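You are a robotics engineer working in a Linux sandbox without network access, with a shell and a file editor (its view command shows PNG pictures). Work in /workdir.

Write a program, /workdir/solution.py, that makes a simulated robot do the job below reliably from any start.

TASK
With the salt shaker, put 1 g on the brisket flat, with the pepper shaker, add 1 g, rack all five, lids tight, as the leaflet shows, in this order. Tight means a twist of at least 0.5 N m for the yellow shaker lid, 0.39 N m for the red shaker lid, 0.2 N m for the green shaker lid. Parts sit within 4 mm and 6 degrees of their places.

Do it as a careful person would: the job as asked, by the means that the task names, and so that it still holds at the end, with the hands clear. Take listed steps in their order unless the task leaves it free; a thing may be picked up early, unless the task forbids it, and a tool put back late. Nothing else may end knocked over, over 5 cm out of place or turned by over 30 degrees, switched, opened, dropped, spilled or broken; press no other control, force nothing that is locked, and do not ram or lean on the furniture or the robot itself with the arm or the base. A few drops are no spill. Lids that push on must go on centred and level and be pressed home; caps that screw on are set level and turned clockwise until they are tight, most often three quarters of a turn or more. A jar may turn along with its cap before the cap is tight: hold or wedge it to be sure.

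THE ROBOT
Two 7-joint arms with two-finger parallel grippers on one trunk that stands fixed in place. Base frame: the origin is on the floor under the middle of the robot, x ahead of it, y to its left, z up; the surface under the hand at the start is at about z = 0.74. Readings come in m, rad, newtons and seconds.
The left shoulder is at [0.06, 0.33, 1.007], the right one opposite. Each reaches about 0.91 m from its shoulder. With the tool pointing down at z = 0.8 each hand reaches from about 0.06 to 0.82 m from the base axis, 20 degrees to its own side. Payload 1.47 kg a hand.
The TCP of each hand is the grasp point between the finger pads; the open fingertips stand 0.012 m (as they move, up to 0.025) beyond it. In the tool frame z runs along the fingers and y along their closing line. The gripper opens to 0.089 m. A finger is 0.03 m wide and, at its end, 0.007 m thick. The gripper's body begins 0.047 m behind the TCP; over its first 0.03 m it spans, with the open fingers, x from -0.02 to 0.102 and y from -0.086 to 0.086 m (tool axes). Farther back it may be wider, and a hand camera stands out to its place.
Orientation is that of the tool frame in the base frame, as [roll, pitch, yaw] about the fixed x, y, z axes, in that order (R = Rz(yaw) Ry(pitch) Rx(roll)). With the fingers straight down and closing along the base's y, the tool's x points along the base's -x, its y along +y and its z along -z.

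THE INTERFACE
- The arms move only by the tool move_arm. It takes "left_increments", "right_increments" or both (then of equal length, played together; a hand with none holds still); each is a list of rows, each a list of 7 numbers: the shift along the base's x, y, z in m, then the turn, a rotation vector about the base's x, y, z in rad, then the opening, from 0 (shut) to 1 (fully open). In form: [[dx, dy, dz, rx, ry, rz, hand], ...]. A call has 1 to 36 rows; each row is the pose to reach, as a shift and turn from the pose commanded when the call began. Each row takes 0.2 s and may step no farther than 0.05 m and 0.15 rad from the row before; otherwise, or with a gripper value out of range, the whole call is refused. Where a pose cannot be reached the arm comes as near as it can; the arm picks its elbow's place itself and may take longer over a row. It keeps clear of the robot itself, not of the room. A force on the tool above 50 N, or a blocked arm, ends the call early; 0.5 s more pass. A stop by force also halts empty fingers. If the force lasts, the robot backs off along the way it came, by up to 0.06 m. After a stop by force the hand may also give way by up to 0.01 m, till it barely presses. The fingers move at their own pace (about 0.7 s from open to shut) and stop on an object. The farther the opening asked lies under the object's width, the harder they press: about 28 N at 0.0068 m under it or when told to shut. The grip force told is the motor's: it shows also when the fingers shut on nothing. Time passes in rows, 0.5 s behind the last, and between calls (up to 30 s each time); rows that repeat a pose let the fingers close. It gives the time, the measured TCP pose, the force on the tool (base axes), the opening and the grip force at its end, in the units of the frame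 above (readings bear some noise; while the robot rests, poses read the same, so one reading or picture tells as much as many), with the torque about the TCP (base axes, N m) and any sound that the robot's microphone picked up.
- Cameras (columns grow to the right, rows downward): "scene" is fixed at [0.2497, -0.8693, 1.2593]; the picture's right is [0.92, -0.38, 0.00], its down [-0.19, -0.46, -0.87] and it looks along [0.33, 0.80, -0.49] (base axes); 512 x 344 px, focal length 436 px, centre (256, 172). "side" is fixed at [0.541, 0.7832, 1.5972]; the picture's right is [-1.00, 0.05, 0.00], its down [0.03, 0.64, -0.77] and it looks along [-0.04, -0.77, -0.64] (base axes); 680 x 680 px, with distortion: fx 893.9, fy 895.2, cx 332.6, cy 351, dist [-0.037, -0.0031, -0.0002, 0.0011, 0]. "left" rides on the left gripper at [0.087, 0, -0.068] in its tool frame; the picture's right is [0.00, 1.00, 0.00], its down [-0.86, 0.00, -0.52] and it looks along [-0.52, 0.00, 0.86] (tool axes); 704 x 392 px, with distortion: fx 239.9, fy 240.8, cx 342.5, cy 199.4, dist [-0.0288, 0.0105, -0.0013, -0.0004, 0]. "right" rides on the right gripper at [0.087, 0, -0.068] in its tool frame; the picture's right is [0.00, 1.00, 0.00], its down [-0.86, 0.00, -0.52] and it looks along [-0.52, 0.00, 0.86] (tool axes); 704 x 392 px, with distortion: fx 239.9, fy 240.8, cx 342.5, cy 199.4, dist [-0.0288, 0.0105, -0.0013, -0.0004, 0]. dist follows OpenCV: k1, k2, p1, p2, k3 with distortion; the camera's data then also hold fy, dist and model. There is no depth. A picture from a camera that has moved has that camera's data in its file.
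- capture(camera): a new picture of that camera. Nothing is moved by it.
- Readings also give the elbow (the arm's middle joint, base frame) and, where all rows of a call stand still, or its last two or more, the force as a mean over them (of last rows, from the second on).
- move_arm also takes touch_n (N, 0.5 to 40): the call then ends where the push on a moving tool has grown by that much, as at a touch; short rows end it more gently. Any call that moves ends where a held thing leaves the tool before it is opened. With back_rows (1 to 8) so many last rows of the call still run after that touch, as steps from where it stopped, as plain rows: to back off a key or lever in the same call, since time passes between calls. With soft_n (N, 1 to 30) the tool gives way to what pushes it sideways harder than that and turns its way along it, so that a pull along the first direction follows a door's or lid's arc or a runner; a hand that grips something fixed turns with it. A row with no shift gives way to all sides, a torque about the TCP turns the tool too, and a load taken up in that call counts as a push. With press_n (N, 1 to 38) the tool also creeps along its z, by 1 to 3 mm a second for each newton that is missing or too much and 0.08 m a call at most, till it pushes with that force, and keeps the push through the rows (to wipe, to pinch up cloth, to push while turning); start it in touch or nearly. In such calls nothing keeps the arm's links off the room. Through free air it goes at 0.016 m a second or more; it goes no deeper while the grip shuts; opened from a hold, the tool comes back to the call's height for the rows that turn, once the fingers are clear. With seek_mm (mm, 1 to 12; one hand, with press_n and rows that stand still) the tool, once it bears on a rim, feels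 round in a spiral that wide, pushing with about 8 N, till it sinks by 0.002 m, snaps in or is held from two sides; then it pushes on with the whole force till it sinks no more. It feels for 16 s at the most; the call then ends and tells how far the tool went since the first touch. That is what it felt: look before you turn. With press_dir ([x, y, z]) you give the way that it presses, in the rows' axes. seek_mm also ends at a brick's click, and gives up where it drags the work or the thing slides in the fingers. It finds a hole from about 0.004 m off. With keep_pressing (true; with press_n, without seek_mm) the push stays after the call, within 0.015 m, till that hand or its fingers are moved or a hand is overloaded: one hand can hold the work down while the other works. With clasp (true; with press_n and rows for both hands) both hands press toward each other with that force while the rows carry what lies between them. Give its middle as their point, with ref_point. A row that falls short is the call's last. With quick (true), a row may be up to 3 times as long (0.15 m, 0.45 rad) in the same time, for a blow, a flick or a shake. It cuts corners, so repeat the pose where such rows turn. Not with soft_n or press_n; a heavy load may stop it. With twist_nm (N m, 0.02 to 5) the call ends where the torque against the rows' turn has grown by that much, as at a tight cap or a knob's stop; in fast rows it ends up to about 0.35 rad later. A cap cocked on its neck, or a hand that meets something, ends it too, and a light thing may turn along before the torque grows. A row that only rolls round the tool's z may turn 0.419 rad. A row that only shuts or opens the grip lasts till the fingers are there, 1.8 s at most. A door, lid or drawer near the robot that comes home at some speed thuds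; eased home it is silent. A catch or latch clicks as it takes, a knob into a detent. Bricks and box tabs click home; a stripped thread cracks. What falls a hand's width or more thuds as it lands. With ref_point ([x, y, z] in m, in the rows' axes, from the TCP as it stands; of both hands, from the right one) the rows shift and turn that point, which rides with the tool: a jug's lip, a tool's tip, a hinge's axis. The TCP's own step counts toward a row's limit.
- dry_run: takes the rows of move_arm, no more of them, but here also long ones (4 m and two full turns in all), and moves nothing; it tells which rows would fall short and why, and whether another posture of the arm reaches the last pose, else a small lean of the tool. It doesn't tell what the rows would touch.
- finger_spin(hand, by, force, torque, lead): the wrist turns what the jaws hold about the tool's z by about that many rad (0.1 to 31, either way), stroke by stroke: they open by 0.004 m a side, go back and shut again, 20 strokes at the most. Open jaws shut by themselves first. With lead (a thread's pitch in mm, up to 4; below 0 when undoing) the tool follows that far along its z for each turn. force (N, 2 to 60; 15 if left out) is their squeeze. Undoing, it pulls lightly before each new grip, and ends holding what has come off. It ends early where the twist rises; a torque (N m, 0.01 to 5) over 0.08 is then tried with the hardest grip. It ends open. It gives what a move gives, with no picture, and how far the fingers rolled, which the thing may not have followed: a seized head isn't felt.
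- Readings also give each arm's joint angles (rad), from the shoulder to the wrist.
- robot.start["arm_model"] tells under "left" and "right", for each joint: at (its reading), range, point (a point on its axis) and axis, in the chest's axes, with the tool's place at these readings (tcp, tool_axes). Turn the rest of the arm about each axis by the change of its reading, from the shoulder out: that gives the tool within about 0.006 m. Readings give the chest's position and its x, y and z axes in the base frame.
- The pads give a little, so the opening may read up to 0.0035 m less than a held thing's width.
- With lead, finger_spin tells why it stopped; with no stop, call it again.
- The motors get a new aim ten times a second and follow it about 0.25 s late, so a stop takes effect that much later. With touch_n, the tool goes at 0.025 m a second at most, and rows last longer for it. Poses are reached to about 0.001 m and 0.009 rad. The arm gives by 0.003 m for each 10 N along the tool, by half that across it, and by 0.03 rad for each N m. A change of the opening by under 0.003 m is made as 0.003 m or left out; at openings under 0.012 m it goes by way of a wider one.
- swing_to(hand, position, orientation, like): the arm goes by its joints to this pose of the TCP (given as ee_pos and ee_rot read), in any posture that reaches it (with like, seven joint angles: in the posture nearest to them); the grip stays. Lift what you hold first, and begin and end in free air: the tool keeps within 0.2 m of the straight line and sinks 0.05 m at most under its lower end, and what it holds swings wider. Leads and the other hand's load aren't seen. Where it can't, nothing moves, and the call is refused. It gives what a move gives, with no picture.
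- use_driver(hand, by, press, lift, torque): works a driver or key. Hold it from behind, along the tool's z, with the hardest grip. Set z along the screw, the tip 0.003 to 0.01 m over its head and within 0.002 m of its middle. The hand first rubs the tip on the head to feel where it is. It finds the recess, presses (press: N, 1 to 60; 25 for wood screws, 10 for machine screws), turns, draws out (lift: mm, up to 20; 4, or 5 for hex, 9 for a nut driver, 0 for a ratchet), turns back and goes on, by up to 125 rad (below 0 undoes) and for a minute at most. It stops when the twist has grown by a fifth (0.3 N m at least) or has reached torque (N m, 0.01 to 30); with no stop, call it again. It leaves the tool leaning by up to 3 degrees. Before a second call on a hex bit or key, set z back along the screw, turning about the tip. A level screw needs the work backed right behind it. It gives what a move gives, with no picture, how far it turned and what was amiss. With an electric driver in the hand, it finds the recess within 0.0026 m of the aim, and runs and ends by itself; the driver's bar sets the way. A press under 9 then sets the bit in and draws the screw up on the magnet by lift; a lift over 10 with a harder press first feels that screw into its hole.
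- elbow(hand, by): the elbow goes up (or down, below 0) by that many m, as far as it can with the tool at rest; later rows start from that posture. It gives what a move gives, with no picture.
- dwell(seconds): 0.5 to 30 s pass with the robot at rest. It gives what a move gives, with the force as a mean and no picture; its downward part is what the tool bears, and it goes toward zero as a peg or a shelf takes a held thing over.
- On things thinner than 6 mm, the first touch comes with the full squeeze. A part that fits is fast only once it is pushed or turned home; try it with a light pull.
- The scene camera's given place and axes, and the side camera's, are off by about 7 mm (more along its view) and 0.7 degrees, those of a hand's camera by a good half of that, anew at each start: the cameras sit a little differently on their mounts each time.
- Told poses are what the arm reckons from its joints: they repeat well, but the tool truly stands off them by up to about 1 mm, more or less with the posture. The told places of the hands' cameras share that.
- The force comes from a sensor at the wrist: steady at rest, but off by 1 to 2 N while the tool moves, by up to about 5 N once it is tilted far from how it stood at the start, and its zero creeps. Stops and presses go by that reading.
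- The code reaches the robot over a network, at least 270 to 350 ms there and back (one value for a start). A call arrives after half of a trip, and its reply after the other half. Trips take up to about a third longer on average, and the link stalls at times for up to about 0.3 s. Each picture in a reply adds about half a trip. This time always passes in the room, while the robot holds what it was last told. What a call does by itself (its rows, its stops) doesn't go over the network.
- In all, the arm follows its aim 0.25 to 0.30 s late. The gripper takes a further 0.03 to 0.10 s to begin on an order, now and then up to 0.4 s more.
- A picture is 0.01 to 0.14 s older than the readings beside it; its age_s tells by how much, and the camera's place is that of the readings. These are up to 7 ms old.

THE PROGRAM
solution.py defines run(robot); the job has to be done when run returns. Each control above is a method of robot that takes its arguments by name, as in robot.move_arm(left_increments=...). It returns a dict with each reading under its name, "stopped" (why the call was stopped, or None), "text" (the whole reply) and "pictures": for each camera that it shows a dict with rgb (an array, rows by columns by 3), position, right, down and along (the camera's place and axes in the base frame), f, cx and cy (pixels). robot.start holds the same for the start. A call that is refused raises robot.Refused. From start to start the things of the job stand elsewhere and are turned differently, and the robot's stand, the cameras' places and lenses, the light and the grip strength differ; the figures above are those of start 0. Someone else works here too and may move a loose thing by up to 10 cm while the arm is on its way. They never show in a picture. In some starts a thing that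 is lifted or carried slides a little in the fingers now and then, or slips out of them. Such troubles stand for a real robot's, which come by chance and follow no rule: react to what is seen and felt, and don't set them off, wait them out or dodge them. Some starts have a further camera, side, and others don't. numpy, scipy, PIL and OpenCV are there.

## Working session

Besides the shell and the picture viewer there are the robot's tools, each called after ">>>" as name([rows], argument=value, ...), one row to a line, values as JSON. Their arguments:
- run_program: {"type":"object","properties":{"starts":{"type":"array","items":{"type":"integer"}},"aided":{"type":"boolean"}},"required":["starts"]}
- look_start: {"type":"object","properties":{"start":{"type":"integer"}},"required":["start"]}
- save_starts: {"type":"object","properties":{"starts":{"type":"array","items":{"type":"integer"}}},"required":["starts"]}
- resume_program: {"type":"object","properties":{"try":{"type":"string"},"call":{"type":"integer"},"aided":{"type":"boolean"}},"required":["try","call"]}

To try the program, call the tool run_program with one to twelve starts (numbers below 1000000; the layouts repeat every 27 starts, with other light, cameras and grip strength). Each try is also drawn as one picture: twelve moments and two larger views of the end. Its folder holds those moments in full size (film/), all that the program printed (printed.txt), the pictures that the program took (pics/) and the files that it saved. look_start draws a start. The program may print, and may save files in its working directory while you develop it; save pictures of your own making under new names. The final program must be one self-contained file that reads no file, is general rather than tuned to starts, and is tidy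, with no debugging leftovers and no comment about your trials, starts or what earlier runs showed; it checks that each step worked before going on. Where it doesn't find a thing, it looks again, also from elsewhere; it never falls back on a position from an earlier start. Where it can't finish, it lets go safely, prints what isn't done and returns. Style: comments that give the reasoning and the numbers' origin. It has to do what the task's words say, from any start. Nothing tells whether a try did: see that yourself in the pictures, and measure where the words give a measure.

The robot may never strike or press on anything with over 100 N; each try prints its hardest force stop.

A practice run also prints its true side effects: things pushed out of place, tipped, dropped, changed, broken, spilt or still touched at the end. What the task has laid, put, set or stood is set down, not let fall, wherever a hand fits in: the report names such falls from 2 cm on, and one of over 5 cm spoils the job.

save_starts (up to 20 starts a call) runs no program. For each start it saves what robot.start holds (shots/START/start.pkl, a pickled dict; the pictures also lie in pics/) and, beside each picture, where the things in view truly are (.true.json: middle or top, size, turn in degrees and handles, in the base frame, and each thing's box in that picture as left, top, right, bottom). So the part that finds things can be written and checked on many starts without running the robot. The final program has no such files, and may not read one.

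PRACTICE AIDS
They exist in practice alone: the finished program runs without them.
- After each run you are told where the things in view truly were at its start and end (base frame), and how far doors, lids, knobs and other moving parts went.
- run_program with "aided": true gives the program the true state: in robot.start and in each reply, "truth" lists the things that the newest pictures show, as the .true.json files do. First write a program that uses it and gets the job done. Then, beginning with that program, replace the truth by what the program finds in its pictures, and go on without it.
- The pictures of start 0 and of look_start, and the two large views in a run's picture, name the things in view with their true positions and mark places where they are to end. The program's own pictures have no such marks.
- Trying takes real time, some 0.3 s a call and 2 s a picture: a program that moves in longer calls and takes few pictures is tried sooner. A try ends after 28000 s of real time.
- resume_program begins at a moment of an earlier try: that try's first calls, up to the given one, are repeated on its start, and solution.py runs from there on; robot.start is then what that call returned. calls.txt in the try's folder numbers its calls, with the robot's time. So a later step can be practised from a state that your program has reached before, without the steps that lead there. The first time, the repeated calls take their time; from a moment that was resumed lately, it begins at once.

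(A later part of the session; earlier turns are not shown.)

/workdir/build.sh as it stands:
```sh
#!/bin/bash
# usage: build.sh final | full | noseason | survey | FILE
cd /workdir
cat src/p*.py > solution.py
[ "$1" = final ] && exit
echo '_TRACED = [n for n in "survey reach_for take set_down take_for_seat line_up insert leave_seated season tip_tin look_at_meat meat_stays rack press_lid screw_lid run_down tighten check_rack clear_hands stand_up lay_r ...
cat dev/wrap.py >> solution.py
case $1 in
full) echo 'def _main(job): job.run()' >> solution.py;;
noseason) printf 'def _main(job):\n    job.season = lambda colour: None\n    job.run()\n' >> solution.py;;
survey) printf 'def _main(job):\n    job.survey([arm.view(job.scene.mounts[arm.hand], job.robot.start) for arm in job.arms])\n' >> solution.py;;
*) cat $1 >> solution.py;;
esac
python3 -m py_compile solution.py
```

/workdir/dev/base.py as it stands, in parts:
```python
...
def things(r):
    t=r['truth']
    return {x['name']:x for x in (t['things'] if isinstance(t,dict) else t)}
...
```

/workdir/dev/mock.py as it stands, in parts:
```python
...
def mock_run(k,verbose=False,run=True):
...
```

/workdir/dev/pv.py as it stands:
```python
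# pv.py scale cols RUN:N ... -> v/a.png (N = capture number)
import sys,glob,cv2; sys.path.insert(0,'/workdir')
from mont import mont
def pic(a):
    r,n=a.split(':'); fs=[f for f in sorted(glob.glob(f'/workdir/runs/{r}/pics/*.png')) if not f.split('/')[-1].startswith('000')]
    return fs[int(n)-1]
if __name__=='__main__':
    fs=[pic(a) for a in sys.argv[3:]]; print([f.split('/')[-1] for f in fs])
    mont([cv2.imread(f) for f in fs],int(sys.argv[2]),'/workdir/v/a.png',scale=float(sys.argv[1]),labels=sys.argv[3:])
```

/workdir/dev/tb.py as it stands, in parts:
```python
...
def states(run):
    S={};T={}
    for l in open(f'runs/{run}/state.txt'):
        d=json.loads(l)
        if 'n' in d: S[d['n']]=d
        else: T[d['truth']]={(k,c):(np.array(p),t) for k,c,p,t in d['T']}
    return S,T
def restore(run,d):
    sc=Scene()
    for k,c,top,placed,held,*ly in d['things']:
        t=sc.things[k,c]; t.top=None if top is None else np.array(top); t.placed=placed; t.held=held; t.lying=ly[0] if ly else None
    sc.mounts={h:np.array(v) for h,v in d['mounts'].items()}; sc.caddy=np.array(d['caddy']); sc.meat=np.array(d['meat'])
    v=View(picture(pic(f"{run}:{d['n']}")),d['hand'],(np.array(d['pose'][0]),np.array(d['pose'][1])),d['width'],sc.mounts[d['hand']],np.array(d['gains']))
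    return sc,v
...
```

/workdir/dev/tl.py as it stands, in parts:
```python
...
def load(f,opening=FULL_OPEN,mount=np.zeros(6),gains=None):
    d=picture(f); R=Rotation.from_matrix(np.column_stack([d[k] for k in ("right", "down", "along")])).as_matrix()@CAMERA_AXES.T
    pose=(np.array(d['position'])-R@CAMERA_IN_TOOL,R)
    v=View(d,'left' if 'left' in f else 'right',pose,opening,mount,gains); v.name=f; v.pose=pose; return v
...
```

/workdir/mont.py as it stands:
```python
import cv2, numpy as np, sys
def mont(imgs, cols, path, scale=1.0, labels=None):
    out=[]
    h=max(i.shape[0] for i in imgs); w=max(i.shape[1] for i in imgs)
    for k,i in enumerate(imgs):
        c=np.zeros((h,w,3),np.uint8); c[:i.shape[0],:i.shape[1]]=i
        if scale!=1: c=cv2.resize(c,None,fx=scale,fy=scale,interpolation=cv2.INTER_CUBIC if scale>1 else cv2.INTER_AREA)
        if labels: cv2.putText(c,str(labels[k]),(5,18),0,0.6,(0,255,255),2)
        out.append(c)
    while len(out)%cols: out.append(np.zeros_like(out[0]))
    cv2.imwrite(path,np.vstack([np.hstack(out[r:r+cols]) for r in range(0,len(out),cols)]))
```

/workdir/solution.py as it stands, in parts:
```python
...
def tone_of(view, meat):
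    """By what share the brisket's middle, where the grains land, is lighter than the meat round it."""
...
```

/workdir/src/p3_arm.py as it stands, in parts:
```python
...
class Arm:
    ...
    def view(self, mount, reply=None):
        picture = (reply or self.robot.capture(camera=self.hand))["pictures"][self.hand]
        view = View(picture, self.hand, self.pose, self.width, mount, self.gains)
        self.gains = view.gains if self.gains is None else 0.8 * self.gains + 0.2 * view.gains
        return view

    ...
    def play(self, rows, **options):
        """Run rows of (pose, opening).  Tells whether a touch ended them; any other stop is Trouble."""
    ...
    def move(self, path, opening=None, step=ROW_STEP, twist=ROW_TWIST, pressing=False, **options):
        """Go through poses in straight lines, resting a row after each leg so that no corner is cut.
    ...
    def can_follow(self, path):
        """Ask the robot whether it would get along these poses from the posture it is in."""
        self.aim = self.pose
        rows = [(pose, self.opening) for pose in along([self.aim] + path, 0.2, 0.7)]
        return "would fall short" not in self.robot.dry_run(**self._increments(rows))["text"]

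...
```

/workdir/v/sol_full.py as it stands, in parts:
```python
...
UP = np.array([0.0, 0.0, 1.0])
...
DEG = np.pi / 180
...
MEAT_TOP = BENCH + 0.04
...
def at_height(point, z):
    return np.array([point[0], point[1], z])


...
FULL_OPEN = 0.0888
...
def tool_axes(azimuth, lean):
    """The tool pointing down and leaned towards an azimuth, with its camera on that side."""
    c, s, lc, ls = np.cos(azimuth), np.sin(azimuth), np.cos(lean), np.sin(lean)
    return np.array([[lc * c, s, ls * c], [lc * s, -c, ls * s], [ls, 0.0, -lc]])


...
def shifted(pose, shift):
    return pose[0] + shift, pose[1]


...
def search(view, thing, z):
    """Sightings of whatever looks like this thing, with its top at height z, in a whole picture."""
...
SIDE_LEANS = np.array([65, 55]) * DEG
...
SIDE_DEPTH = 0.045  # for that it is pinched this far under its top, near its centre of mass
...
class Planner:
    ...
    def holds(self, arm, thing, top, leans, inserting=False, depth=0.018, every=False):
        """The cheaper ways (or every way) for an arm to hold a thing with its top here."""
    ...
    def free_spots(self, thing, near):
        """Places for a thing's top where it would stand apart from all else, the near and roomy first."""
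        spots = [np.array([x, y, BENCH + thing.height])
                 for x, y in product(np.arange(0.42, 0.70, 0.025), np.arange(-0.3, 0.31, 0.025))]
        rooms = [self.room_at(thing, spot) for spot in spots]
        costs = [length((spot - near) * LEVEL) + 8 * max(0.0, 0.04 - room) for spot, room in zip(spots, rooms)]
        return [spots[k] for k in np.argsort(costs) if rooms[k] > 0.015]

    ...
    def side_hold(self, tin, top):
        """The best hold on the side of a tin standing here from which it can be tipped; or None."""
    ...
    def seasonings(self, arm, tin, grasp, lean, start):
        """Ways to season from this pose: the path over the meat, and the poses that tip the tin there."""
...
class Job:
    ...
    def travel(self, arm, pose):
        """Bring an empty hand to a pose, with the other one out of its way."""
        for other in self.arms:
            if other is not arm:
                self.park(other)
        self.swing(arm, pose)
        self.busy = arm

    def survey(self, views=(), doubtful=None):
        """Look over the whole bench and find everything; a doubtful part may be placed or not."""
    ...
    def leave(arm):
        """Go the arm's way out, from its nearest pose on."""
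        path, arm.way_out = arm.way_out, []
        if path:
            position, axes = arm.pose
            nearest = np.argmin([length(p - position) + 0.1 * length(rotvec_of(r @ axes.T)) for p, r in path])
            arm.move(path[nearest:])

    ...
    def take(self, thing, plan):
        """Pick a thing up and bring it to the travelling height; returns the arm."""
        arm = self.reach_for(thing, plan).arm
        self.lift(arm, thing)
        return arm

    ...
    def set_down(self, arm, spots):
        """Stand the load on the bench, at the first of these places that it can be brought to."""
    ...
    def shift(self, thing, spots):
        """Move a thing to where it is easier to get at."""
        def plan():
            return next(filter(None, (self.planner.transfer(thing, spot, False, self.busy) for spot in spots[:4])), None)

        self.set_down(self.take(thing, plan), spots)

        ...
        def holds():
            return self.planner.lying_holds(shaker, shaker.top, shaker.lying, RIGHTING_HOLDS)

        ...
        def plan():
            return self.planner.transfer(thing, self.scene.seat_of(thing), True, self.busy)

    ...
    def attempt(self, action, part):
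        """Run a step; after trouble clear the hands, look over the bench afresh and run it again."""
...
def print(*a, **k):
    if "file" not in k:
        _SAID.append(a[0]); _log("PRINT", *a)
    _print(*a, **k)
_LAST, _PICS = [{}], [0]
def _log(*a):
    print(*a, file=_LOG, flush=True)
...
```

View /workdir/v/a.png

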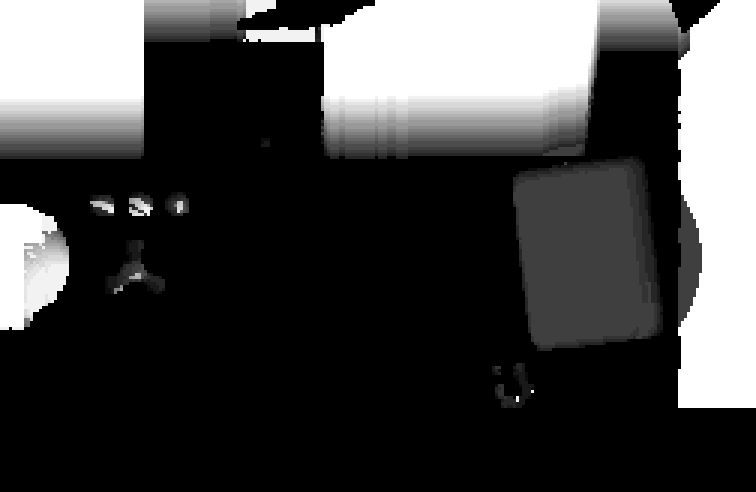

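```bash
cd /workdir; cat > dev/t_289b.py <<'EOF'
import sys
sys.argv=['x']
exec(open('/workdir/dev/mock.py').read().split("if __name__")[0])
job,m=mock_run(289%27,run=False); sc=job.scene; pl=job.planner
sc.room,sc.meat,sc.caddy,tt=pickle.load(open('v/sc289.pkl','rb'))
for k,(top,ly) in tt.items(): sc.things[k].top=top; sc.things[k].lying=ly
tin=sc.things['shaker','white']; tin.top=np.array([0.521,-0.2,0.835]); tin.lying=None
for meat in (sc.meat,np.array([0.42,-0.30,MEAT_TOP])):
    sc.meat=meat
    spots=pl.free_spots(tin,tin.top)
    print(len(spots), pl.side_hold(tin,tin.top) is not None)
    for i,s in enumerate(spots[:60]):
        h=[x for x in pl.holds(job.arms[1], tin, s, SIDE_LEANS, depth=SIDE_DEPTH, every=True)]
        print(i,s[:2].round(3).tolist(),len(h),'%.1f'%min([x.cost for x in h],default=99),'OK' if pl.side_hold(tin,s) else '',end=' | ')
    print()
    break
EOF
python3 dev/t_289b.py
```

```text
87 False
0 [0.52, -0.2] 16 0.6  | 1 [0.52, -0.225] 12 1.3  | 2 [0.495, -0.225] 12 1.4  | 3 [0.52, -0.25] 14 1.3  | 4 [0.495, -0.2] 12 0.6  | 5 [0.52, -0.175] 20 0.7  | 6 [0.545, -0.2] 14 1.1  | 7 [0.545, -0.175] 18 1.1  | 8 [0.545, -0.15] 15 1.2  | 9 [0.42, -0.2] 17 1.0 OK | 10 [0.545, -0.225] 14 1.2 OK | 11 [0.545, -0.125] 12 1.1  | 12 [0.47, -0.2] 19 0.7  | 13 [0.495, -0.25] 10 1.4 OK | 14 [0.545, -0.1] 9 1.1  | 15 [0.545, -0.25] 20 1.2 OK | 16 [0.445, -0.2] 17 1.0  | 17 [0.495, -0.275] 18 1.2 OK | 18 [0.47, -0.225] 9 1.3  | 19 [0.52, -0.275] 21 1.0 OK | 20 [0.52, -0.15] 12 1.2  | 21 [0.545, -0.275] 27 1.0 OK | 22 [0.42, -0.05] 2 0.6 OK | 23 [0.42, -0.225] 10 1.7 OK | 24 [0.445, -0.225] 8 1.1 OK | 25 [0.52, -0.1] 0 99.0  | 26 [0.445, -0.05] 0 99.0  | 27 [0.545, -0.075] 5 1.1  | 28 [0.47, 0.125] 9 0.6 OK | 29 [0.445, 0.125] 10 0.6 OK | 30 [0.42, 0.125] 9 0.5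 OK | 31 [0.47, 0.15] 12 0.5 OK | 32 [0.445, 0.15] 12 0.4 OK | 33 [0.42, 0.15] 10 0.4 OK | 34 [0.495, 0.175] 20 0.4 OK | 35 [0.47, 0.175] 15 0.2 OK | 36 [0.445, 0.175] 13 0.2 OK | 37 [0.42, 0.175] 10 0.2 OK | 38 [0.52, 0.2] 24 0.2 OK | 39 [0.495, 0.2] 22 0.2 OK | 40 [0.47, 0.2] 16 0.2 OK | 41 [0.445, 0.2] 14 0.2 OK | 42 [0.495, 0.075] 1 4.6  | 43 [0.545, 0.2] 26 0.2 OK | 44 [0.42, 0.2] 14 0.2 OK | 45 [0.47, 0.1] 6 2.2 OK | 46 [0.67, 0.075] 0 99.0  | 47 [0.57, 0.2] 18 0.2 OK | 48 [0.52, 0.225] 25 0.2 OK | 49 [0.545, 0.225] 20 0.2 OK | 50 [0.495, 0.225] 24 0.2 OK | 51 [0.47, 0.225] 22 0.2 OK | 52 [0.445, 0.225] 20 0.2 OK | 53 [0.42, 0.225] 19 0.2 OK | 54 [0.52, 0.25] 22 0.2 OK | 55 [0.495, 0.25] 22 0.2 OK | 56 [0.47, 0.25] 24 0.2 OK | 57 [0.445, 0.25] 22 0.2 OK | 58 [0.57, 0.225] 20 0.2 OK | 59 [0.42, 0.25] 17 0.2 OK | 
```

```bash
cd /workdir; for f in dev/m_dose.py dev/m_dose2.py dev/m_dose3.py dev/m_dose4.py; do echo "== $f"; grep -v -E "^_WHICH|job.survey|sc, pl, robot|T0 =|def ready|side_hold|def mean|dwell\(seconds=1.5|f1 = mean|out.append|DOSE weights" $f | sed -n '/def shake/,$p' | cut -c1-190; done; cat dev/t_cnt2.py | cut -c1-220
```

```text
== dev/m_dose.py
    def shake(groups):
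        plans = pl.seasonings(arm, tin, arm.grasp, arm.lean, arm.pose)
        path, poses = next((plan for plan in plans if arm.can_follow(plan[0] + plan[1][::3])), (None, None))
        arm.move(path); arm.way_out = poses[::-1]
        arm.play([(pose, 0.0) for pose in poses + poses[-1:]])
        for dx, count in groups:
            at = shifted(poses[-1], (dx, 0, 0))
            if dx:
                arm.move([at], 0.0, step=0.01)
            arm.play(([(shifted(at, SHAKING_STROKE * UP), 0.0)] * 2 + [(at, 0.0)] * 2) * count, quick=True)
            _log("DOSE strokes", count, "wall", int(_time.time() - T0))
        if dx:
            arm.move([poses[-1]], 0.0, step=0.01)
        job.leave(arm); job.set_down(arm, [place] + pl.free_spots(tin, place))
        return arm
    arm = weigh(14)
    closeups(arm)
    shake([(-0.055, 2), (0.05, 2)] if colour == "white" else [(-0.055, 3), (0.05, 3)])
    closeups(arm)
    shake([(0, 6)] * (7 if colour == "white" else 12))
    weigh(14)
== dev/m_dose2.py
    def shake(groups):
        plans = pl.seasonings(arm, tin, arm.grasp, arm.lean, arm.pose)
        path, poses = next((plan for plan in plans if arm.can_follow(plan[0] + plan[1][::3])), (None, None))
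        arm.move(path); arm.way_out = poses[::-1]
        arm.play([(pose, 0.0) for pose in poses + poses[-1:]])
        for dx, count in groups:
            at = shifted(poses[-1], (dx, 0, 0))
            if dx:
                arm.move([at], 0.0, step=0.01)
            arm.play(([(shifted(at, SHAKING_STROKE * UP), 0.0)] * 2 + [(at, 0.0)] * 2) * count, quick=True)
            _log("DOSE strokes", count, "wall", int(_time.time() - T0))
        if dx:
            arm.move([poses[-1]], 0.0, step=0.01)
        job.leave(arm); job.set_down(arm, [place] + pl.free_spots(tin, place))
        return arm
    arm = weigh(14)
    closeups(arm)
    shake([(-0.055, 2), (0.05, 2)] if colour == "white" else [(-0.055, 3), (0.05, 3)])
    closeups(arm)
    shake([(0, 6)] * (7 if colour == "white" else 12))
    weigh(14)
== dev/m_dose3.py
    def shake(groups):
        meat, sc.meat = sc.meat, spot
        plans = pl.seasonings(arm, tin, arm.grasp, arm.lean, arm.pose)
        path, poses = next((plan for plan in plans if arm.can_follow(plan[0] + plan[1][::3])), (None, None))
        sc.meat = meat
        arm.move(path); arm.way_out = poses[::-1]
        arm.play([(pose, 0.0) for pose in poses + poses[-1:]])
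        for dy, count in groups:
            at = shifted(poses[-1], (0, dy, 0))
            arm.move([at], 0.0, step=0.02)
            arm.play(([(shifted(at, SHAKING_STROKE * UP), 0.0)] * 2 + [(at, 0.0)] * 2) * count, quick=True)
        arm.move([poses[-1]], 0.0, step=0.02)
        job.leave(arm); job.set_down(arm, [place] + pl.free_spots(tin, place))
    closeups()
    shake([(-0.06, 5), (0.05, 5)])
    closeups()
== dev/m_dose4.py
    def shake(groups, wait=0):
        ready()
        meat, sc.meat = sc.meat, spot
        try:
            plans = pl.seasonings(arm, tin, arm.grasp, arm.lean, arm.pose)
            path, poses = next((plan for plan in plans if arm.can_follow(plan[0] + plan[1][::3])), (None, None))
        finally:
            sc.meat = meat
        arm.move(path); arm.way_out = poses[::-1]
        arm.play([(pose, 0.0) for pose in poses + poses[-1:]])
        if wait:
            robot.dwell(seconds=wait)
        for dx, dy, count in groups:
            at = shifted(poses[-1], (dx, dy, 0))
            if dx or dy:
                arm.move([at], 0.0, step=0.02)
            arm.play(([(shifted(at, SHAKING_STROKE * UP), 0.0)] * 2 + [(at, 0.0)] * 2) * count, quick=True)
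        if groups and (dx or dy):
            arm.move([poses[-1]], 0.0, step=0.02)
        _log("DOSE shaken", len(groups), wait, "wall", int(_time.time() - T0))
        job.leave(arm); job.set_down(arm, [place] + pl.free_spots(tin, place))
    retry(weigh, 24)
    closeups()
    retry(shake, []); closeups()
    retry(shake, [], 12.0); closeups()
    retry(shake, [(0, 0, 4)]); closeups()
    if colour == "white":
        retry(shake, [(dx, dy, 4) for dy, dxs in ((-0.008, (-0.06, -0.035, -0.01, 0.015, 0.04, 0.06)), (0.028, (0.06, 0.04, 0.015, -0.01, -0.035, -0.06))) for dx in dxs])
    else:
        retry(shake, [(dx, dy, 6) for dx, dys in ((-0.02, (-0.07, -0.035, 0.03, 0.065, 0.1)), (0.025, (0.1, 0.065, 0.03, -0.035, -0.07))) for dy in dys])
    closeups()
    retry(weigh, 24)
import sys,glob,cv2,json,re,numpy as np
sys.path.insert(0,'/workdir'); sys.path.insert(0,'/workdir/dev')
from scipy import ndimage
from pv import pic
def contrast(a,b,col):
    ch=1 if col=='white' else 2
    ga,gb=[(x[...,ch].astype(np.float32)/255)**2.2*255 if LIN else x[...,ch].astype(np.float32) for x in (a,b)]
    w=np.eye(2,3,dtype=np.float32)
    m=np.zeros(ga.shape,np.uint8); m[:240]=1
    try: _,w=cv2.findTransformECC(cv2.medianBlur(gb,5),cv2.medianBlur(ga,5),w,cv2.MOTION_EUCLIDEAN,(3,50,1e-5),m,3)
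    except cv2.error: pass
    if np.abs(w[:,2]).max()>4: w=np.eye(2,3,dtype=np.float32)
    ga=cv2.warpAffine(ga,w,ga.shape[::-1],flags=cv2.INTER_CUBIC+cv2.WARP_INVERSE_MAP,borderMode=cv2.BORDER_REPLICATE)
    return ga,gb
LIN=False
for d in sorted(glob.glob('/workdir/runs/029_*')):
    L=open(d+'/log.txt').read(); col=re.search(r'DOSE colour (\w+)',L)[1]; ns=[int(x) for x in re.findall(r'DOSE closeup (\d+)',L)]
    W=[np.array(eval(x)) for x in re.findall(r'DOSE weights (\[.*?\])',L)]
    r=d.split('/')[-1]; res=[]
    if len(ns)>=8 and '124' not in r:
        k=1
        ims=[cv2.imread(pic(f'{r}:{n}')) for n in ns[k::2]]
        unit=None
        for j in range(1,len(ims)):
            ga,gb=contrast(ims[0],ims[j],col)
            roi=np.zeros(ga.shape,bool)
            if col=='white': roi[110:300,262:440]=1
            elif j<4: roi[70:240,300:560]=1
            else: roi[40:262,130:660]=1
            out=np.zeros(ga.shape,bool); out[40:100,250:450]=1
            if col=='black': out[:]=0; out[60:240,20:110]=1
            g=gb[out].mean()/ga[out].mean(); df=(gb/g-ga) if col=='white' else (1-gb/g/np.maximum(ga,1))*100
            s=cv2.GaussianBlur(df,(0,0),0.7); s0=s-cv2.medianBlur(s.astype(np.float32),5)*0
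            sd=1.48*np.median(np.abs(s[out]-np.median(s[out])))
            pk=(s==ndimage.maximum_filter(s,3))&(s>max(4.5*sd,5))&roi
            blob=ndimage.binary_dilation(s>max(4*sd,4),iterations=2)&roi
            lab,n=ndimage.label(blob); sums=ndimage.sum(df,lab,np.arange(1,n+1)); cnt=ndimage.sum(pk,lab,np.arange(1,n+1))
            if unit is None: unit=np.mean(np.sort(sums[cnt==1])[:int(0.95*(cnt==1).sum())])
            res.append((int(pk.sum()),int(sums.sum()/unit)))
    print(r,col,res,'medians',[round(float(np.median(w)),3) for w in W],'mad',[round(float(1.48*np.median(abs(w-np.median(w)))),3) for w in W])
```

```bash
cd /workdir; python3 dev/t_cnt2.py 2>&1 | cut -c1-200; python3 - <<'EOF'
import glob,re,json,numpy as np
from scipy.stats import trim_mean
for run in ('030','029','027'):
  for f in sorted(glob.glob(f'/workdir/runs/{run}_*/log.txt')):
    t=open(f).read()
    col=re.search(r'DOSE colour (\w+)',t)
    if not col or col[1]!='black': continue
    W=[np.array(json.loads(m)) for m in re.findall(r'DOSE weights (\[.*?\])',t)]
    print(f[14:27],[(len(w),round(trim_mean(w,0.15),3),round(1.48*np.median(abs(w-np.median(w))),3)) for w in W], re.findall(r'DOSE shaken (\d+)',t))
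EOF
grep -h "see_load" runs/034_*/log.txt | awk '{print $2}' | sort | uniq -c; for f in runs/034_*/log.txt; do grep -c "^> tip_tin" $f; done | tr '\n' ' '
```

```text
029_start108 white [(111, 111), (145, 199), (229, 345), (156, 578)] medians [1.86, 1.53] mad [0.126, 0.192]
029_start113 white [(63, 62), (131, 126), (283, 281), (430, 870)] medians [1.87, 1.625] mad [0.133, 0.311]
029_start117 white [(98, 81), (148, 131), (273, 250), (155, 489)] medians [1.795, 1.7] mad [0.133, 0.118]
029_start124 white [] medians [1.835] mad [0.126]
029_start125 black [] medians [1.085] mad [0.052]
029_start126 white [(100, 93), (169, 159), (265, 250), (0, 0)] medians [1.83, 1.625] mad [0.104, 0.215]
029_start127 white [(116, 137), (131, 181), (239, 343), (734, 1036)] medians [1.82, 1.765] mad [0.059, 0.052]
029_start152 black [(108, 133), (187, 276), (363, 605), (2440, 4598)] medians [1.085, 1.02] mad [0.037, 0.044]
029_start179 black [(87, 114), (173, 253), (366, 583), (2269, 3751)] medians [1.08, 1.03] mad [0.03, 0.03]
029_start206 black [(76, 128), (139, 276), (282, 700), (1597, 5019)] medians [1.085, 1.02] mad [0.044, 0.044]
029_start233 black [(76, 92), (152, 255), (240, 497), (923, 1910)] medians [1.08, 1.06] mad [0.044, 0.03]
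029_start260 black [] medians [1.08] mad [0.044]
030_start233/ [(20, np.float64(1.096), np.float64(0.03))] ['1', '6', '25', '25']
030_start245/ [(20, np.float64(1.138), np.float64(0.059)), (28, np.float64(1.022), np.float64(0.044))] ['1', '6', '25']
030_start251/ [(20, np.float64(1.084), np.float64(0.015)), (28, np.float64(1.028), np.float64(0.015))] ['1', '6', '25']
030_start256/ [(20, np.float64(1.093), np.float64(0.067)), (28, np.float64(1.02), np.float64(0.074))] ['1', '6', '25']
030_start259/ [(20, np.float64(1.087), np.float64(0.03)), (28, np.float64(1.031), np.float64(0.03))] ['1', '6', '25']
030_start266/ [(20, np.float64(1.088), np.float64(0.03)), (28, np.float64(1.025), np.float64(0.022))] ['1', '6', '25']
029_start125/ [(24, np.float64(1.074), np.float64(0.052))] ['0', '0']
029_start152/ [(24, np.float64(1.079), np.float64(0.037)), (24, np.float64(1.007), np.float64(0.044))] ['0', '0', '1', '10']
029_start179/ [(24, np.float64(1.082), np.float64(0.03)), (24, np.float64(1.025), np.float64(0.03))] ['0', '0', '1', '10']
029_start206/ [(24, np.float64(1.082), np.float64(0.044)), (24, np.float64(1.014), np.float64(0.044))] ['0', '0', '1', '10']
029_start233/ [(24, np.float64(1.076), np.float64(0.044)), (24, np.float64(1.059), np.float64(0.03))] ['0', '0', '1', '10']
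029_start260/ [(24, np.float64(1.068), np.float64(0.044))] []
027_start110/ [(14, np.float64(1.092), np.float64(0.126)), (14, np.float64(1.009), np.float64(0.115))] []
027_start116/ [(14, np.float64(1.087), np.float64(0.07)), (14, np.float64(1.0), np.float64(0.059))] []
027_start121/ [(14, np.float64(1.09), np.float64(0.078)), (14, np.float64(1.011), np.float64(0.067))] []
027_start125/ [(14, np.float64(1.068), np.float64(0.048)), (14, np.float64(1.014), np.float64(0.104))] []
027_start127/ [(14, np.float64(1.082), np.float64(0.07)), (14, np.float64(1.055), np.float64(0.141))] []
027_start131/ [(14, np.float64(1.099), np.float64(0.041)), (14, np.float64(0.989), np.float64(0.059))] []
     16 False
    471 True
6 7 8 8 6 9 8 6 6 6 7 5 
```

```bash
cd /workdir; f() { sed -n '/^def tipping/,/^class Planner/p;/^TIPPED_/p;/^SIDE_/p' $1; }; diff <(f runs/030_start243/solution.py) <(f runs/034_start270/solution.py) && echo same; grep -A9 "DOSE closeup" runs/030_start248/log.txt | head -0; n=$(grep -n "DOSE shaken 14" runs/030_start248/log.txt | cut -d: -f1); sed -n "$((n-9)),$((n+7))p" runs/030_start248/log.txt | cut -c1-150; for f in runs/030_*/log.txt; do grep -q "colour white" $f && (echo -n "${f:5:12} "; grep -E "touch_n': [34]" $f | awk '{split($6,a,","); printf "%s ", a[3]}'; echo); done; cat dev/t_tone.py | cut -c1-200
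```

```text
1a2,4
> TIPPED_TILT = 145 * DEG
> TIPPED_HEIGHT = MEAT_TOP + 0.14
> SIDE_DEPTH = 0.045  # for that it is pinched this far under its top, near its centre of mass
7,8c10,11
<         axes = tool_axes(azimuth, lean + share * (SHAKING_TILT - 2 * lean)) @ turn(sense * share * np.pi * UP)
<         height = HOVER + min(1.0, 1.5 * share) * (SHAKING_HEIGHT - HOVER)
---
>         axes = tool_axes(azimuth, lean + share * (TIPPED_TILT - 2 * lean)) @ turn(sense * share * np.pi * UP)
>         height = HOVER + min(1.0, 1.5 * share) * (TIPPED_HEIGHT - HOVER)
  282 move r n4 t708.6 p[651.2,-382.9,965.8] F[0.2,-0.3,-2.2] M[0.0,-0.05,0.0] w48.8    
  283 move r n28 t715.1 p[653.6,-446.5,920.1] F[-0.2,-0.5,-2.2] M[0.0,-0.09,0.01] w48.8    
  284 move r n4 t716.9 p[673.5,-432.8,920.2] F[-0.3,-0.5,-2.2] M[0.01,-0.07,0.02] w48.8    
  285 move r n28 t723.4 p[632.3,-400.0,958.2] F[0.3,-0.4,-2.3] M[0.01,-0.06,-0.02] w48.8    
  286 move r n4 t725.1 p[651.1,-382.9,965.6] F[0.1,-0.4,-2.2] M[0.02,-0.04,0.0] w48.8    
  287 move r n28 t731.6 p[653.0,-447.1,920.7] F[0.0,-0.4,-2.3] M[0.01,-0.09,-0.01] w48.8    
  288 move r n4 t733.4 p[673.7,-432.2,919.8] F[-0.1,-0.4,-2.4] M[-0.03,-0.08,-0.01] w48.8    
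  289 move r n28 t740.1 p[631.4,-400.6,959.0] F[0.3,-0.6,-2.2] M[0.03,-0.04,-0.02] w48.8    
  290 move r n4 t741.8 p[650.0,-383.5,965.7] F[0.3,-0.4,-2.3] M[0.01,-0.04,-0.01] w48.8    
DOSE shaken 14 wall 1584
> set_down right _ t742
< placing (Hold(right lean 55 az -33 ret 0.0 cost 0.65),_) cpu 0.2
  292 move r n7 t744.9 p[458.6,-243.6,964.3] F[0.6,-0.4,-2.5] M[0.0,-0.04,-0.04] w48.5    
  293 capture right #36
  look  ye.l[1,2,0] wh.l[1,2,0] gr.r[2,2,0] re.r[2,2,0] ye.r[2,2,0] bl.r[1,1,0] wh.r[2,2,0] | load wh.s[0,1,2]tilt2 dgrasp[-8.0,-0.2,8.0] cpu 0.3
  294 move r n4 t747.5 p[459.0,-243.7,853.0] F[0.5,-0.4,-1.9] M[0.04,0.01,-0.03] w48.5    
  295 move r n16 t750.7 p[457.5,-243.4,807.1] F[0.5,-0.3,-2.0] M[0.03,0.0,-0.03] w48.5 {'touch_n': 3} stopped in row 12 (right hand): the force on the
030_start243 793.7] 793.6] 800.4] 794.3] 795.3] 794.5] 812.9] 793.7] 
030_start248 823.1] 823.3] 793.2] 793.5] 795.1] 794.2] 796.8] 793.6] 807.1] 794.5] 
030_start252 823.6] 824.1] 793.5] 793.1] 793.3] 793.3] 793.5] 792.1] 798.6] 793.4] 
030_start261 793.5] 793.3] 793.2] 793.2] 793.1] 793.1] 793.3] 793.2] 
030_start262 792.6] 792.2] 792.5] 792.4] 793.3] 792.2] 799.4] 793.1] 
030_start264 793.3] 792.7] 793.1] 792.9] 811.8] 810.3] 792.2] 795.7] 793.0] 
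exec(open('/workdir/dev/tb.py').read())
from pv import pic
import re
for d in sorted(glob.glob('runs/'+sys.argv[1])):
    run=d.split('/')[1]; S,T=states(run); n=None; out=[]
    for l in open(d+'/log.txt'):
        m=re.search(r'capture \w+ #(\d+)',l)
        if m: n=int(m[1])
        if l.startswith('< look_at_meat'):
            sc,v=restore(run,S[n]); out.append(tone_of(v,sc.meat))
    print(run,np.round(out,3),np.round(np.diff(out),3))
```

```bash
cd /workdir; grep -E "^SHAKING_|^SIDE_" runs/030_start243/solution.py; grep -E "SIDE_DEPTH|depth=" runs/030_start243/solution.py | head -5; cat > dev/t_tone2.py <<'EOF'
exec(open('/workdir/dev/tb.py').read())
from pv import pic
import re
for d in sorted(glob.glob('runs/030_*')):
    run=d.split('/')[1]; S,T=states(run); L=open(d+'/log.txt').read()
    col=re.search(r'DOSE colour (\w+)',L)[1]; ns=[int(x) for x in re.findall(r'DOSE closeup (\d+)',L)][::2]
    out=[]
    for n in ns:
        sc,v=restore(run,S[n]); out.append(tone_of(v,sc.meat))
    print(run,col,np.round(np.array(out[1:])-out[0],3))
EOF
python3 dev/t_tone2.py; python3 dev/t_tone.py '031_*' | awk -F']' '{print $2}' | tr '\n' ' '
```

```text
SIDE_LEANS = np.array([65, 55]) * DEG
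SHAKING_TILT = 145 * DEG
SHAKING_HEIGHT = MEAT_TOP + 0.14
SHAKING_STROKE = 0.05
def grasp_of(thing, lean, depth=0.018):
    def holds(self, arm, thing, top, leans, inserting=False, depth=0.018, every=False):
        holds = [hold for hold in self.holds(arm, tin, top, SIDE_LEANS, depth=0.045, every=True) if hold.cost < 3.2]
030_start233 black [-0.019 -0.121]
030_start243 white [0.024 0.101 0.242]
030_start245 black [-0.02  -0.143 -0.398]
030_start248 white [0.025 0.116 0.252]
030_start251 black [-0.025 -0.131 -0.376]
030_start252 white [0.011 0.08  0.246]
030_start256 black [-0.034 -0.148 -0.481]
030_start259 black [-0.02  -0.109 -0.375]
030_start261 white [0.025 0.088 0.236]
030_start262 white [0.025 0.095 0.266]
030_start264 white [0.026 0.066 0.216]
030_start266 black [-0.011 -0.128 -0.433]
 [ 0.098 -0.111  [ 0.082 -0.133  [ 0.075 -0.098  [ 0.095 -0.116  [ 0.1   -0.123  [ 0.082 -0.082  [  [ 0.067 -0.075  [ 0.072 -0.077  [ 0.055 -0.097  [ 0.09  -0.113  [ 0.083 -0.109 
```

```bash
cd /workdir; cat > dev/m_dose7.py <<'EOF'
def _main(job):
    job.survey([arm.view(job.scene.mounts[arm.hand], job.robot.start) for arm in job.arms])
    sc, pl, robot = job.scene, job.planner, job.robot
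    tin = sc.things["shaker", "white"]; arm = job.arms[1]
    meat = sc.meat
    def closeup(tag):
        axes = tool_axes(0.0, 31 * DEG)
        pose = (meat + (-0.015, 0, 0.13) - axes @ np.array([0.087, 0, -0.068]), axes)
        job.travel(arm, (at_height(pose[0], 0.97), axes))
        arm.move([pose], FULL_OPEN); arm.move([pose])
        arm.view(sc.mounts[arm.hand]); arm.view(sc.mounts[arm.hand]); _log("DOSE closeup", _PICS[0], tag)
        arm.move([shifted(arm.pose, 0.08 * UP)])
    def shake(k):
        if not pl.side_hold(tin, tin.top):
            job.shift(tin, [s for s in pl.free_spots(tin, tin.top)[:30] if pl.side_hold(tin, s)])
        job.take(tin, lambda: pl.side_hold(tin, tin.top)); place = tin.stood
        plans = pl.seasonings(arm, tin, arm.grasp, arm.lean, arm.pose)
        path, poses = next((plan for plan in plans if arm.can_follow(plan[0] + plan[1][::3])), (None, None))
        arm.move(path)
        poses = poses[:k]
        arm.way_out = poses[::-1]
        arm.play([(pose, 0.0) for pose in poses + poses[-1:]])
        job.leave(arm)
        job.set_down(arm, [place] + pl.free_spots(tin, place))
    closeup(0)
    order = [31, 22, 19, 25, 31]
    if int(abs(sc.caddy[0]) * 1e5) % 2:
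        order = order[::-1]
    for k in order:
        job.attempt(partial(shake, k), None); closeup(k)
EOF
./build.sh dev/m_dose7.py
```

```text
(no output)
```

>>> run_program(starts=[270,272,276,279,282,285])

```text
start 270: the program ran to its end; ended at 374 s after 178 calls; force stops 0; side effects: none; picture: runs/035_start270/film.png
truly, at the start (base frame, m): salt shaker middle [0.45, -0.261, 0.787], turned 135.0 degrees; brisket flat middle [0.555, -0.491, 0.761]; pepper shaker middle [0.537, -0.258, 0.787], turned 74.0 degrees; spice caddy middle [0.681, -0.221, 0.757], turned -99.0 degrees; garlic shaker middle [0.472, -0.127, 0.79], turned -164.0 degrees; paprika shaker middle [0.669, -0.034, 0.79], turned 176.0 degrees; thyme shaker middle [0.631, 0.137, 0.79], turned 157.0 degrees; white shaker lid middle [0.462, -0.021, 0.748], turned -75.0 degrees; black shaker lid middle [0.554, 0.075, 0.748], turned -86.0 degrees; yellow shaker lid middle [0.772, 0.111, 0.748], turned -88.0 degrees; red shaker lid middle [0.698, 0.058, 0.748], turned -106.0 degrees; green shaker lid middle [0.743, -0.02, 0.748], turned -89.0 degrees; small sheet pan middle [0.563, -0.491, 0.749], turned -99.0 degrees; leaflet middle [0.896, -0.25, 0.873], turned -90.0 degrees; zucchini slice middle [0.599, 0.63, 0.76], turned 7.0 degrees; skewer pan middle [0.613, 0.48, 0.752], turned -90.0 degrees
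truly, at the end (base frame, m): salt shaker middle [0.452, -0.262, 0.787], turned 131.0 degrees; brisket flat middle [0.555, -0.491, 0.761]; pepper shaker middle [0.537, -0.258, 0.787], turned 74.0 degrees; spice caddy middle [0.681, -0.221, 0.757], turned -99.0 degrees; garlic shaker middle [0.472, -0.127, 0.79], turned -164.0 degrees; paprika shaker middle [0.669, -0.034, 0.79], turned 176.0 degrees; thyme shaker middle [0.631, 0.137, 0.79], turned 157.0 degrees; white shaker lid middle [0.462, -0.021, 0.748], turned -75.0 degrees; black shaker lid middle [0.554, 0.075, 0.748], turned -86.0 degrees; yellow shaker lid middle [0.772, 0.111, 0.748], turned -88.0 degrees; red shaker lid middle [0.698, 0.058, 0.748], turned -106.0 degrees; green shaker lid middle [0.743, -0.02, 0.748], turned -89.0 degrees; small sheet pan middle [0.563, -0.491, 0.749], turned -99.0 degrees; charcoal basket middle [0.432, -0.755, 0.77], turned 0.0 degrees; smoker lid middle [0.61, -0.812, 0.792], turned -90.0 degrees; zucchini slice middle [0.599, 0.63, 0.76], turned 7.0 degrees

start 272: the program ran to its end; ended at 385 s after 178 calls; force stops 0; side effects: none; picture: runs/035_start272/film.png
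truly, at the start (base frame, m): salt shaker middle [0.496, -0.147, 0.787], turned 70.0 degrees; brisket flat middle [0.543, -0.41, 0.761]; pepper shaker middle [0.438, -0.011, 0.787], turned -125.0 degrees; spice caddy middle [0.699, -0.162, 0.757], turned -87.0 degrees; garlic shaker middle [0.541, -0.063, 0.79], turned -93.0 degrees; paprika shaker middle [0.859, 0.158, 0.79], turned 127.0 degrees; thyme shaker middle [0.407, 0.09, 0.79], turned 131.0 degrees; white shaker lid middle [0.548, 0.017, 0.748], turned -80.0 degrees; black shaker lid middle [0.576, 0.119, 0.748], turned -92.0 degrees; yellow shaker lid middle [0.768, 0.097, 0.748], turned -93.0 degrees; red shaker lid middle [0.698, 0.106, 0.748], turned -93.0 degrees; green shaker lid middle [0.681, 0.011, 0.748], turned -90.0 degrees; skewer crown middle [0.615, 0.33, 0.757], turned -90.0 degrees; steel skewer middle [0.715, 0.256, 0.818], turned -90.0 degrees; small sheet pan middle [0.55, -0.409, 0.749], turned -89.0 degrees; steel skewer middle [0.715, 0.318, 0.818], turned -90.0 degrees
truly, at the end (base frame, m): salt shaker middle [0.499, -0.146, 0.787], turned 68.0 degrees; brisket flat middle [0.543, -0.41, 0.761]; pepper shaker middle [0.438, -0.011, 0.787], turned -125.0 degrees; spice caddy middle [0.699, -0.162, 0.757], turned -87.0 degrees; garlic shaker middle [0.541, -0.063, 0.79], turned -93.0 degrees; paprika shaker middle [0.859, 0.158, 0.79], turned 127.0 degrees; thyme shaker middle [0.407, 0.09, 0.79], turned 131.0 degrees; white shaker lid middle [0.548, 0.017, 0.748], turned -80.0 degrees; black shaker lid middle [0.576, 0.119, 0.748], turned -92.0 degrees; yellow shaker lid middle [0.768, 0.097, 0.748], turned -93.0 degrees; red shaker lid middle [0.698, 0.106, 0.748], turned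 -93.0 degrees; green shaker lid middle [0.681, 0.011, 0.748], turned -90.0 degrees; small sheet pan middle [0.55, -0.409, 0.749], turned -89.0 degrees; charcoal basket middle [0.432, -0.705, 0.77], turned 0.0 degrees; smoker lid middle [0.61, -0.762, 0.792], turned -90.0 degrees; zucchini slice middle [0.598, 0.68, 0.76], turned 7.0 degrees

start 276: the program ran to its end; ended at 406 s after 188 calls; force stops 0; side effects: none; picture: runs/035_start276/film.png
truly, at the start (base frame, m): salt shaker middle [0.443, 0.097, 0.787], turned 11.0 degrees; brisket flat middle [0.61, -0.404, 0.761]; pepper shaker middle [0.413, -0.215, 0.787], turned -124.0 degrees; spice caddy middle [0.689, -0.152, 0.757], turned -94.0 degrees; garlic shaker middle [0.499, -0.045, 0.79], turned 8.0 degrees; paprika shaker middle [0.63, 0.237, 0.79], turned -16.0 degrees; thyme shaker middle [0.519, -0.19, 0.79], turned 160.0 degrees; white shaker lid middle [0.492, 0.034, 0.748], turned -76.0 degrees; black shaker lid middle [0.579, 0.089, 0.748], turned -106.0 degrees; yellow shaker lid middle [0.755, 0.106, 0.748], turned -91.0 degrees; red shaker lid middle [0.673, 0.154, 0.748], turned -72.0 degrees; green shaker lid middle [0.686, 0.028, 0.748], turned -74.0 degrees; skewer crown middle [0.615, 0.33, 0.757], turned -90.0 degrees; steel skewer middle [0.715, 0.256, 0.818], turned -90.0 degrees; steel skewer middle [0.715, 0.318, 0.818], turned -90.0 degrees; steel skewer middle [0.715, 0.38, 0.818], turned -90.0 degrees
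truly, at the end (base frame, m): salt shaker middle [0.443, 0.1, 0.787], turned 7.0 degrees; brisket flat middle [0.61, -0.404, 0.761]; pepper shaker middle [0.413, -0.215, 0.787], turned -124.0 degrees; spice caddy middle [0.689, -0.152, 0.757], turned -94.0 degrees; garlic shaker middle [0.499, -0.045, 0.79], turned 8.0 degrees; paprika shaker middle [0.63, 0.237, 0.79], turned -16.0 degrees; thyme shaker middle [0.519, -0.19, 0.79], turned 160.0 degrees; white shaker lid middle [0.492, 0.034, 0.748], turned -76.0 degrees; black shaker lid middle [0.579, 0.089, 0.748], turned -106.0 degrees; yellow shaker lid middle [0.755, 0.106, 0.748], turned -91.0 degrees; red shaker lid middle [0.673, 0.154, 0.748], turned -72.0 degrees; green shaker lid middle [0.686, 0.028, 0.748], turned -74.0 degrees; small sheet pan middle [0.617, -0.402, 0.749], turned -84.0 degrees; charcoal basket middle [0.432, -0.705, 0.77], turned 0.0 degrees; smoker lid middle [0.61, -0.762, 0.792], turned -90.0 degrees; leaflet middle [0.896, -0.2, 0.873], turned -90.0 degrees

start 279: the program ran to its end; ended at 434 s after 194 calls; force stops 0; side effects: none; picture: runs/035_start279/film.png
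truly, at the start (base frame, m): salt shaker middle [0.502, -0.04, 0.787], turned 37.0 degrees; brisket flat middle [0.615, -0.344, 0.761]; pepper shaker middle [0.465, -0.162, 0.787], turned 49.0 degrees; spice caddy middle [0.693, -0.052, 0.757], turned -94.0 degrees; garlic shaker middle [0.454, 0.052, 0.79], turned -116.0 degrees; paprika shaker middle [0.672, 0.171, 0.79], turned -125.0 degrees; thyme shaker middle [0.787, 0.297, 0.79], turned -18.0 degrees; white shaker lid middle [0.575, 0.113, 0.748], turned -100.0 degrees; black shaker lid middle [0.517, 0.198, 0.748], turned -77.0 degrees; yellow shaker lid middle [0.745, 0.21, 0.748], turned -90.0 degrees; red shaker lid middle [0.662, 0.239, 0.748], turned -79.0 degrees; green shaker lid middle [0.836, 0.144, 0.748], turned -84.0 degrees; small sheet pan middle [0.623, -0.343, 0.749], turned -93.0 degrees; skewer crown middle [0.615, 0.43, 0.757], turned -90.0 degrees; steel skewer middle [0.715, 0.356, 0.818], turned -90.0 degrees
truly, at the end (base frame, m): salt shaker middle [0.501, -0.048, 0.787], turned 48.0 degrees; brisket flat middle [0.615, -0.344, 0.761]; pepper shaker middle [0.465, -0.162, 0.787], turned 49.0 degrees; spice caddy middle [0.693, -0.052, 0.757], turned -94.0 degrees; garlic shaker middle [0.454, 0.052, 0.79], turned -116.0 degrees; paprika shaker middle [0.672, 0.171, 0.79], turned -125.0 degrees; thyme shaker middle [0.787, 0.297, 0.79], turned -18.0 degrees; white shaker lid middle [0.575, 0.113, 0.748], turned -100.0 degrees; black shaker lid middle [0.517, 0.198, 0.748], turned -77.0 degrees; yellow shaker lid middle [0.745, 0.21, 0.748], turned -90.0 degrees; red shaker lid middle [0.662, 0.239, 0.748], turned -79.0 degrees; green shaker lid middle [0.836, 0.144, 0.748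], turned -84.0 degrees; small sheet pan middle [0.623, -0.343, 0.749], turned -93.0 degrees; charcoal basket middle [0.432, -0.605, 0.77], turned 0.0 degrees; smoker lid middle [0.61, -0.662, 0.792], turned -90.0 degrees; grease cup middle [0.76, -0.62, 0.762], turned -90.0 degrees

start 282: the program ran to its end; ended at 396 s after 188 calls; force stops 0; side effects: none; picture: runs/035_start282/film.png
truly, at the start (base frame, m): salt shaker middle [0.499, -0.201, 0.787], turned -72.0 degrees; brisket flat middle [0.627, -0.362, 0.761]; pepper shaker middle [0.413, 0.007, 0.787], turned -80.0 degrees; spice caddy middle [0.682, -0.057, 0.757], turned -95.0 degrees; garlic shaker middle [0.376, -0.217, 0.79], turned 135.0 degrees; paprika shaker middle [0.815, 0.271, 0.79], turned 70.0 degrees; thyme shaker middle [0.591, 0.329, 0.79], turned -7.0 degrees; white shaker lid middle [0.548, 0.086, 0.748], turned -101.0 degrees; black shaker lid middle [0.562, 0.186, 0.748], turned -92.0 degrees; yellow shaker lid middle [0.65, 0.132, 0.748], turned -86.0 degrees; red shaker lid middle [0.716, 0.216, 0.748], turned -97.0 degrees; green shaker lid middle [0.827, 0.161, 0.748], turned -97.0 degrees; small sheet pan middle [0.634, -0.36, 0.749], turned -89.0 degrees; skewer crown middle [0.615, 0.43, 0.757], turned -90.0 degrees; steel skewer middle [0.715, 0.356, 0.818], turned -90.0 degrees
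truly, at the end (base frame, m): salt shaker middle [0.5, -0.199, 0.787], turned -73.0 degrees; brisket flat middle [0.627, -0.362, 0.761]; pepper shaker middle [0.413, 0.007, 0.787], turned -80.0 degrees; spice caddy middle [0.682, -0.057, 0.757], turned -95.0 degrees; garlic shaker middle [0.376, -0.217, 0.79], turned 135.0 degrees; paprika shaker middle [0.815, 0.271, 0.79], turned 70.0 degrees; thyme shaker middle [0.591, 0.329, 0.79], turned -7.0 degrees; white shaker lid middle [0.548, 0.086, 0.748], turned -101.0 degrees; black shaker lid middle [0.562, 0.186, 0.748], turned -92.0 degrees; yellow shaker lid middle [0.65, 0.132, 0.748], turned -86.0 degrees; red shaker lid middle [0.716, 0.216, 0.748], turned -97.0 degrees; green shaker lid middle [0.827, 0.161, 0.748], turned -97.0 degrees; small sheet pan middle [0.634, -0.36, 0.749], turned -89.0 degrees; smoker lid middle [0.61, -0.662, 0.792], turned -90.0 degrees; charcoal basket middle [0.432, -0.605, 0.77], turned 0.0 degrees; grease cup middle [0.76, -0.62, 0.762], turned -90.0 degrees

start 285: the program ran to its end; ended at 365 s after 178 calls; force stops 0; side effects: none; picture: runs/035_start285/film.png
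truly, at the start (base frame, m): salt shaker middle [0.547, -0.069, 0.787], turned -73.0 degrees; brisket flat middle [0.539, -0.317, 0.761]; pepper shaker middle [0.516, -0.153, 0.787], turned -90.0 degrees; spice caddy middle [0.67, -0.052, 0.757], turned -90.0 degrees; garlic shaker middle [0.435, 0.031, 0.79], turned 33.0 degrees; paprika shaker middle [0.638, 0.121, 0.79], turned -69.0 degrees; thyme shaker middle [0.847, 0.238, 0.79], turned -87.0 degrees; white shaker lid middle [0.53, 0.125, 0.748], turned -90.0 degrees; black shaker lid middle [0.574, 0.197, 0.748], turned -90.0 degrees; yellow shaker lid middle [0.742, 0.216, 0.748], turned -98.0 degrees; red shaker lid middle [0.652, 0.229, 0.748], turned -113.0 degrees; green shaker lid middle [0.759, 0.141, 0.748], turned -105.0 degrees; small sheet pan middle [0.546, -0.315, 0.749], turned -89.0 degrees; skewer crown middle [0.615, 0.43, 0.757], turned -90.0 degrees; steel skewer middle [0.715, 0.356, 0.818], turned -90.0 degrees
truly, at the end (base frame, m): salt shaker middle [0.548, -0.066, 0.787], turned -62.0 degrees; brisket flat middle [0.539, -0.317, 0.761]; pepper shaker middle [0.516, -0.153, 0.787], turned -90.0 degrees; spice caddy middle [0.67, -0.052, 0.757], turned -90.0 degrees; garlic shaker middle [0.435, 0.031, 0.79], turned 33.0 degrees; paprika shaker middle [0.638, 0.121, 0.79], turned -69.0 degrees; thyme shaker middle [0.847, 0.238, 0.79], turned -87.0 degrees; white shaker lid middle [0.53, 0.125, 0.748], turned -90.0 degrees; black shaker lid middle [0.574, 0.197, 0.748], turned -90.0 degrees; yellow shaker lid middle [0.742, 0.216, 0.748], turned -98.0 degrees; red shaker lid middle [0.652, 0.229, 0.748], turned -113.0 degrees; green shaker lid middle [0.759, 0.141, 0.748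], turned -105.0 degrees; small sheet pan middle [0.546, -0.315, 0.749], turned -89.0 degrees; charcoal basket middle [0.432, -0.605, 0.77], turned 0.0 degrees; smoker lid middle [0.61, -0.662, 0.792], turned -90.0 degrees; skewer crown middle [0.615, 0.43, 0.757], turned -90.0 degrees
```

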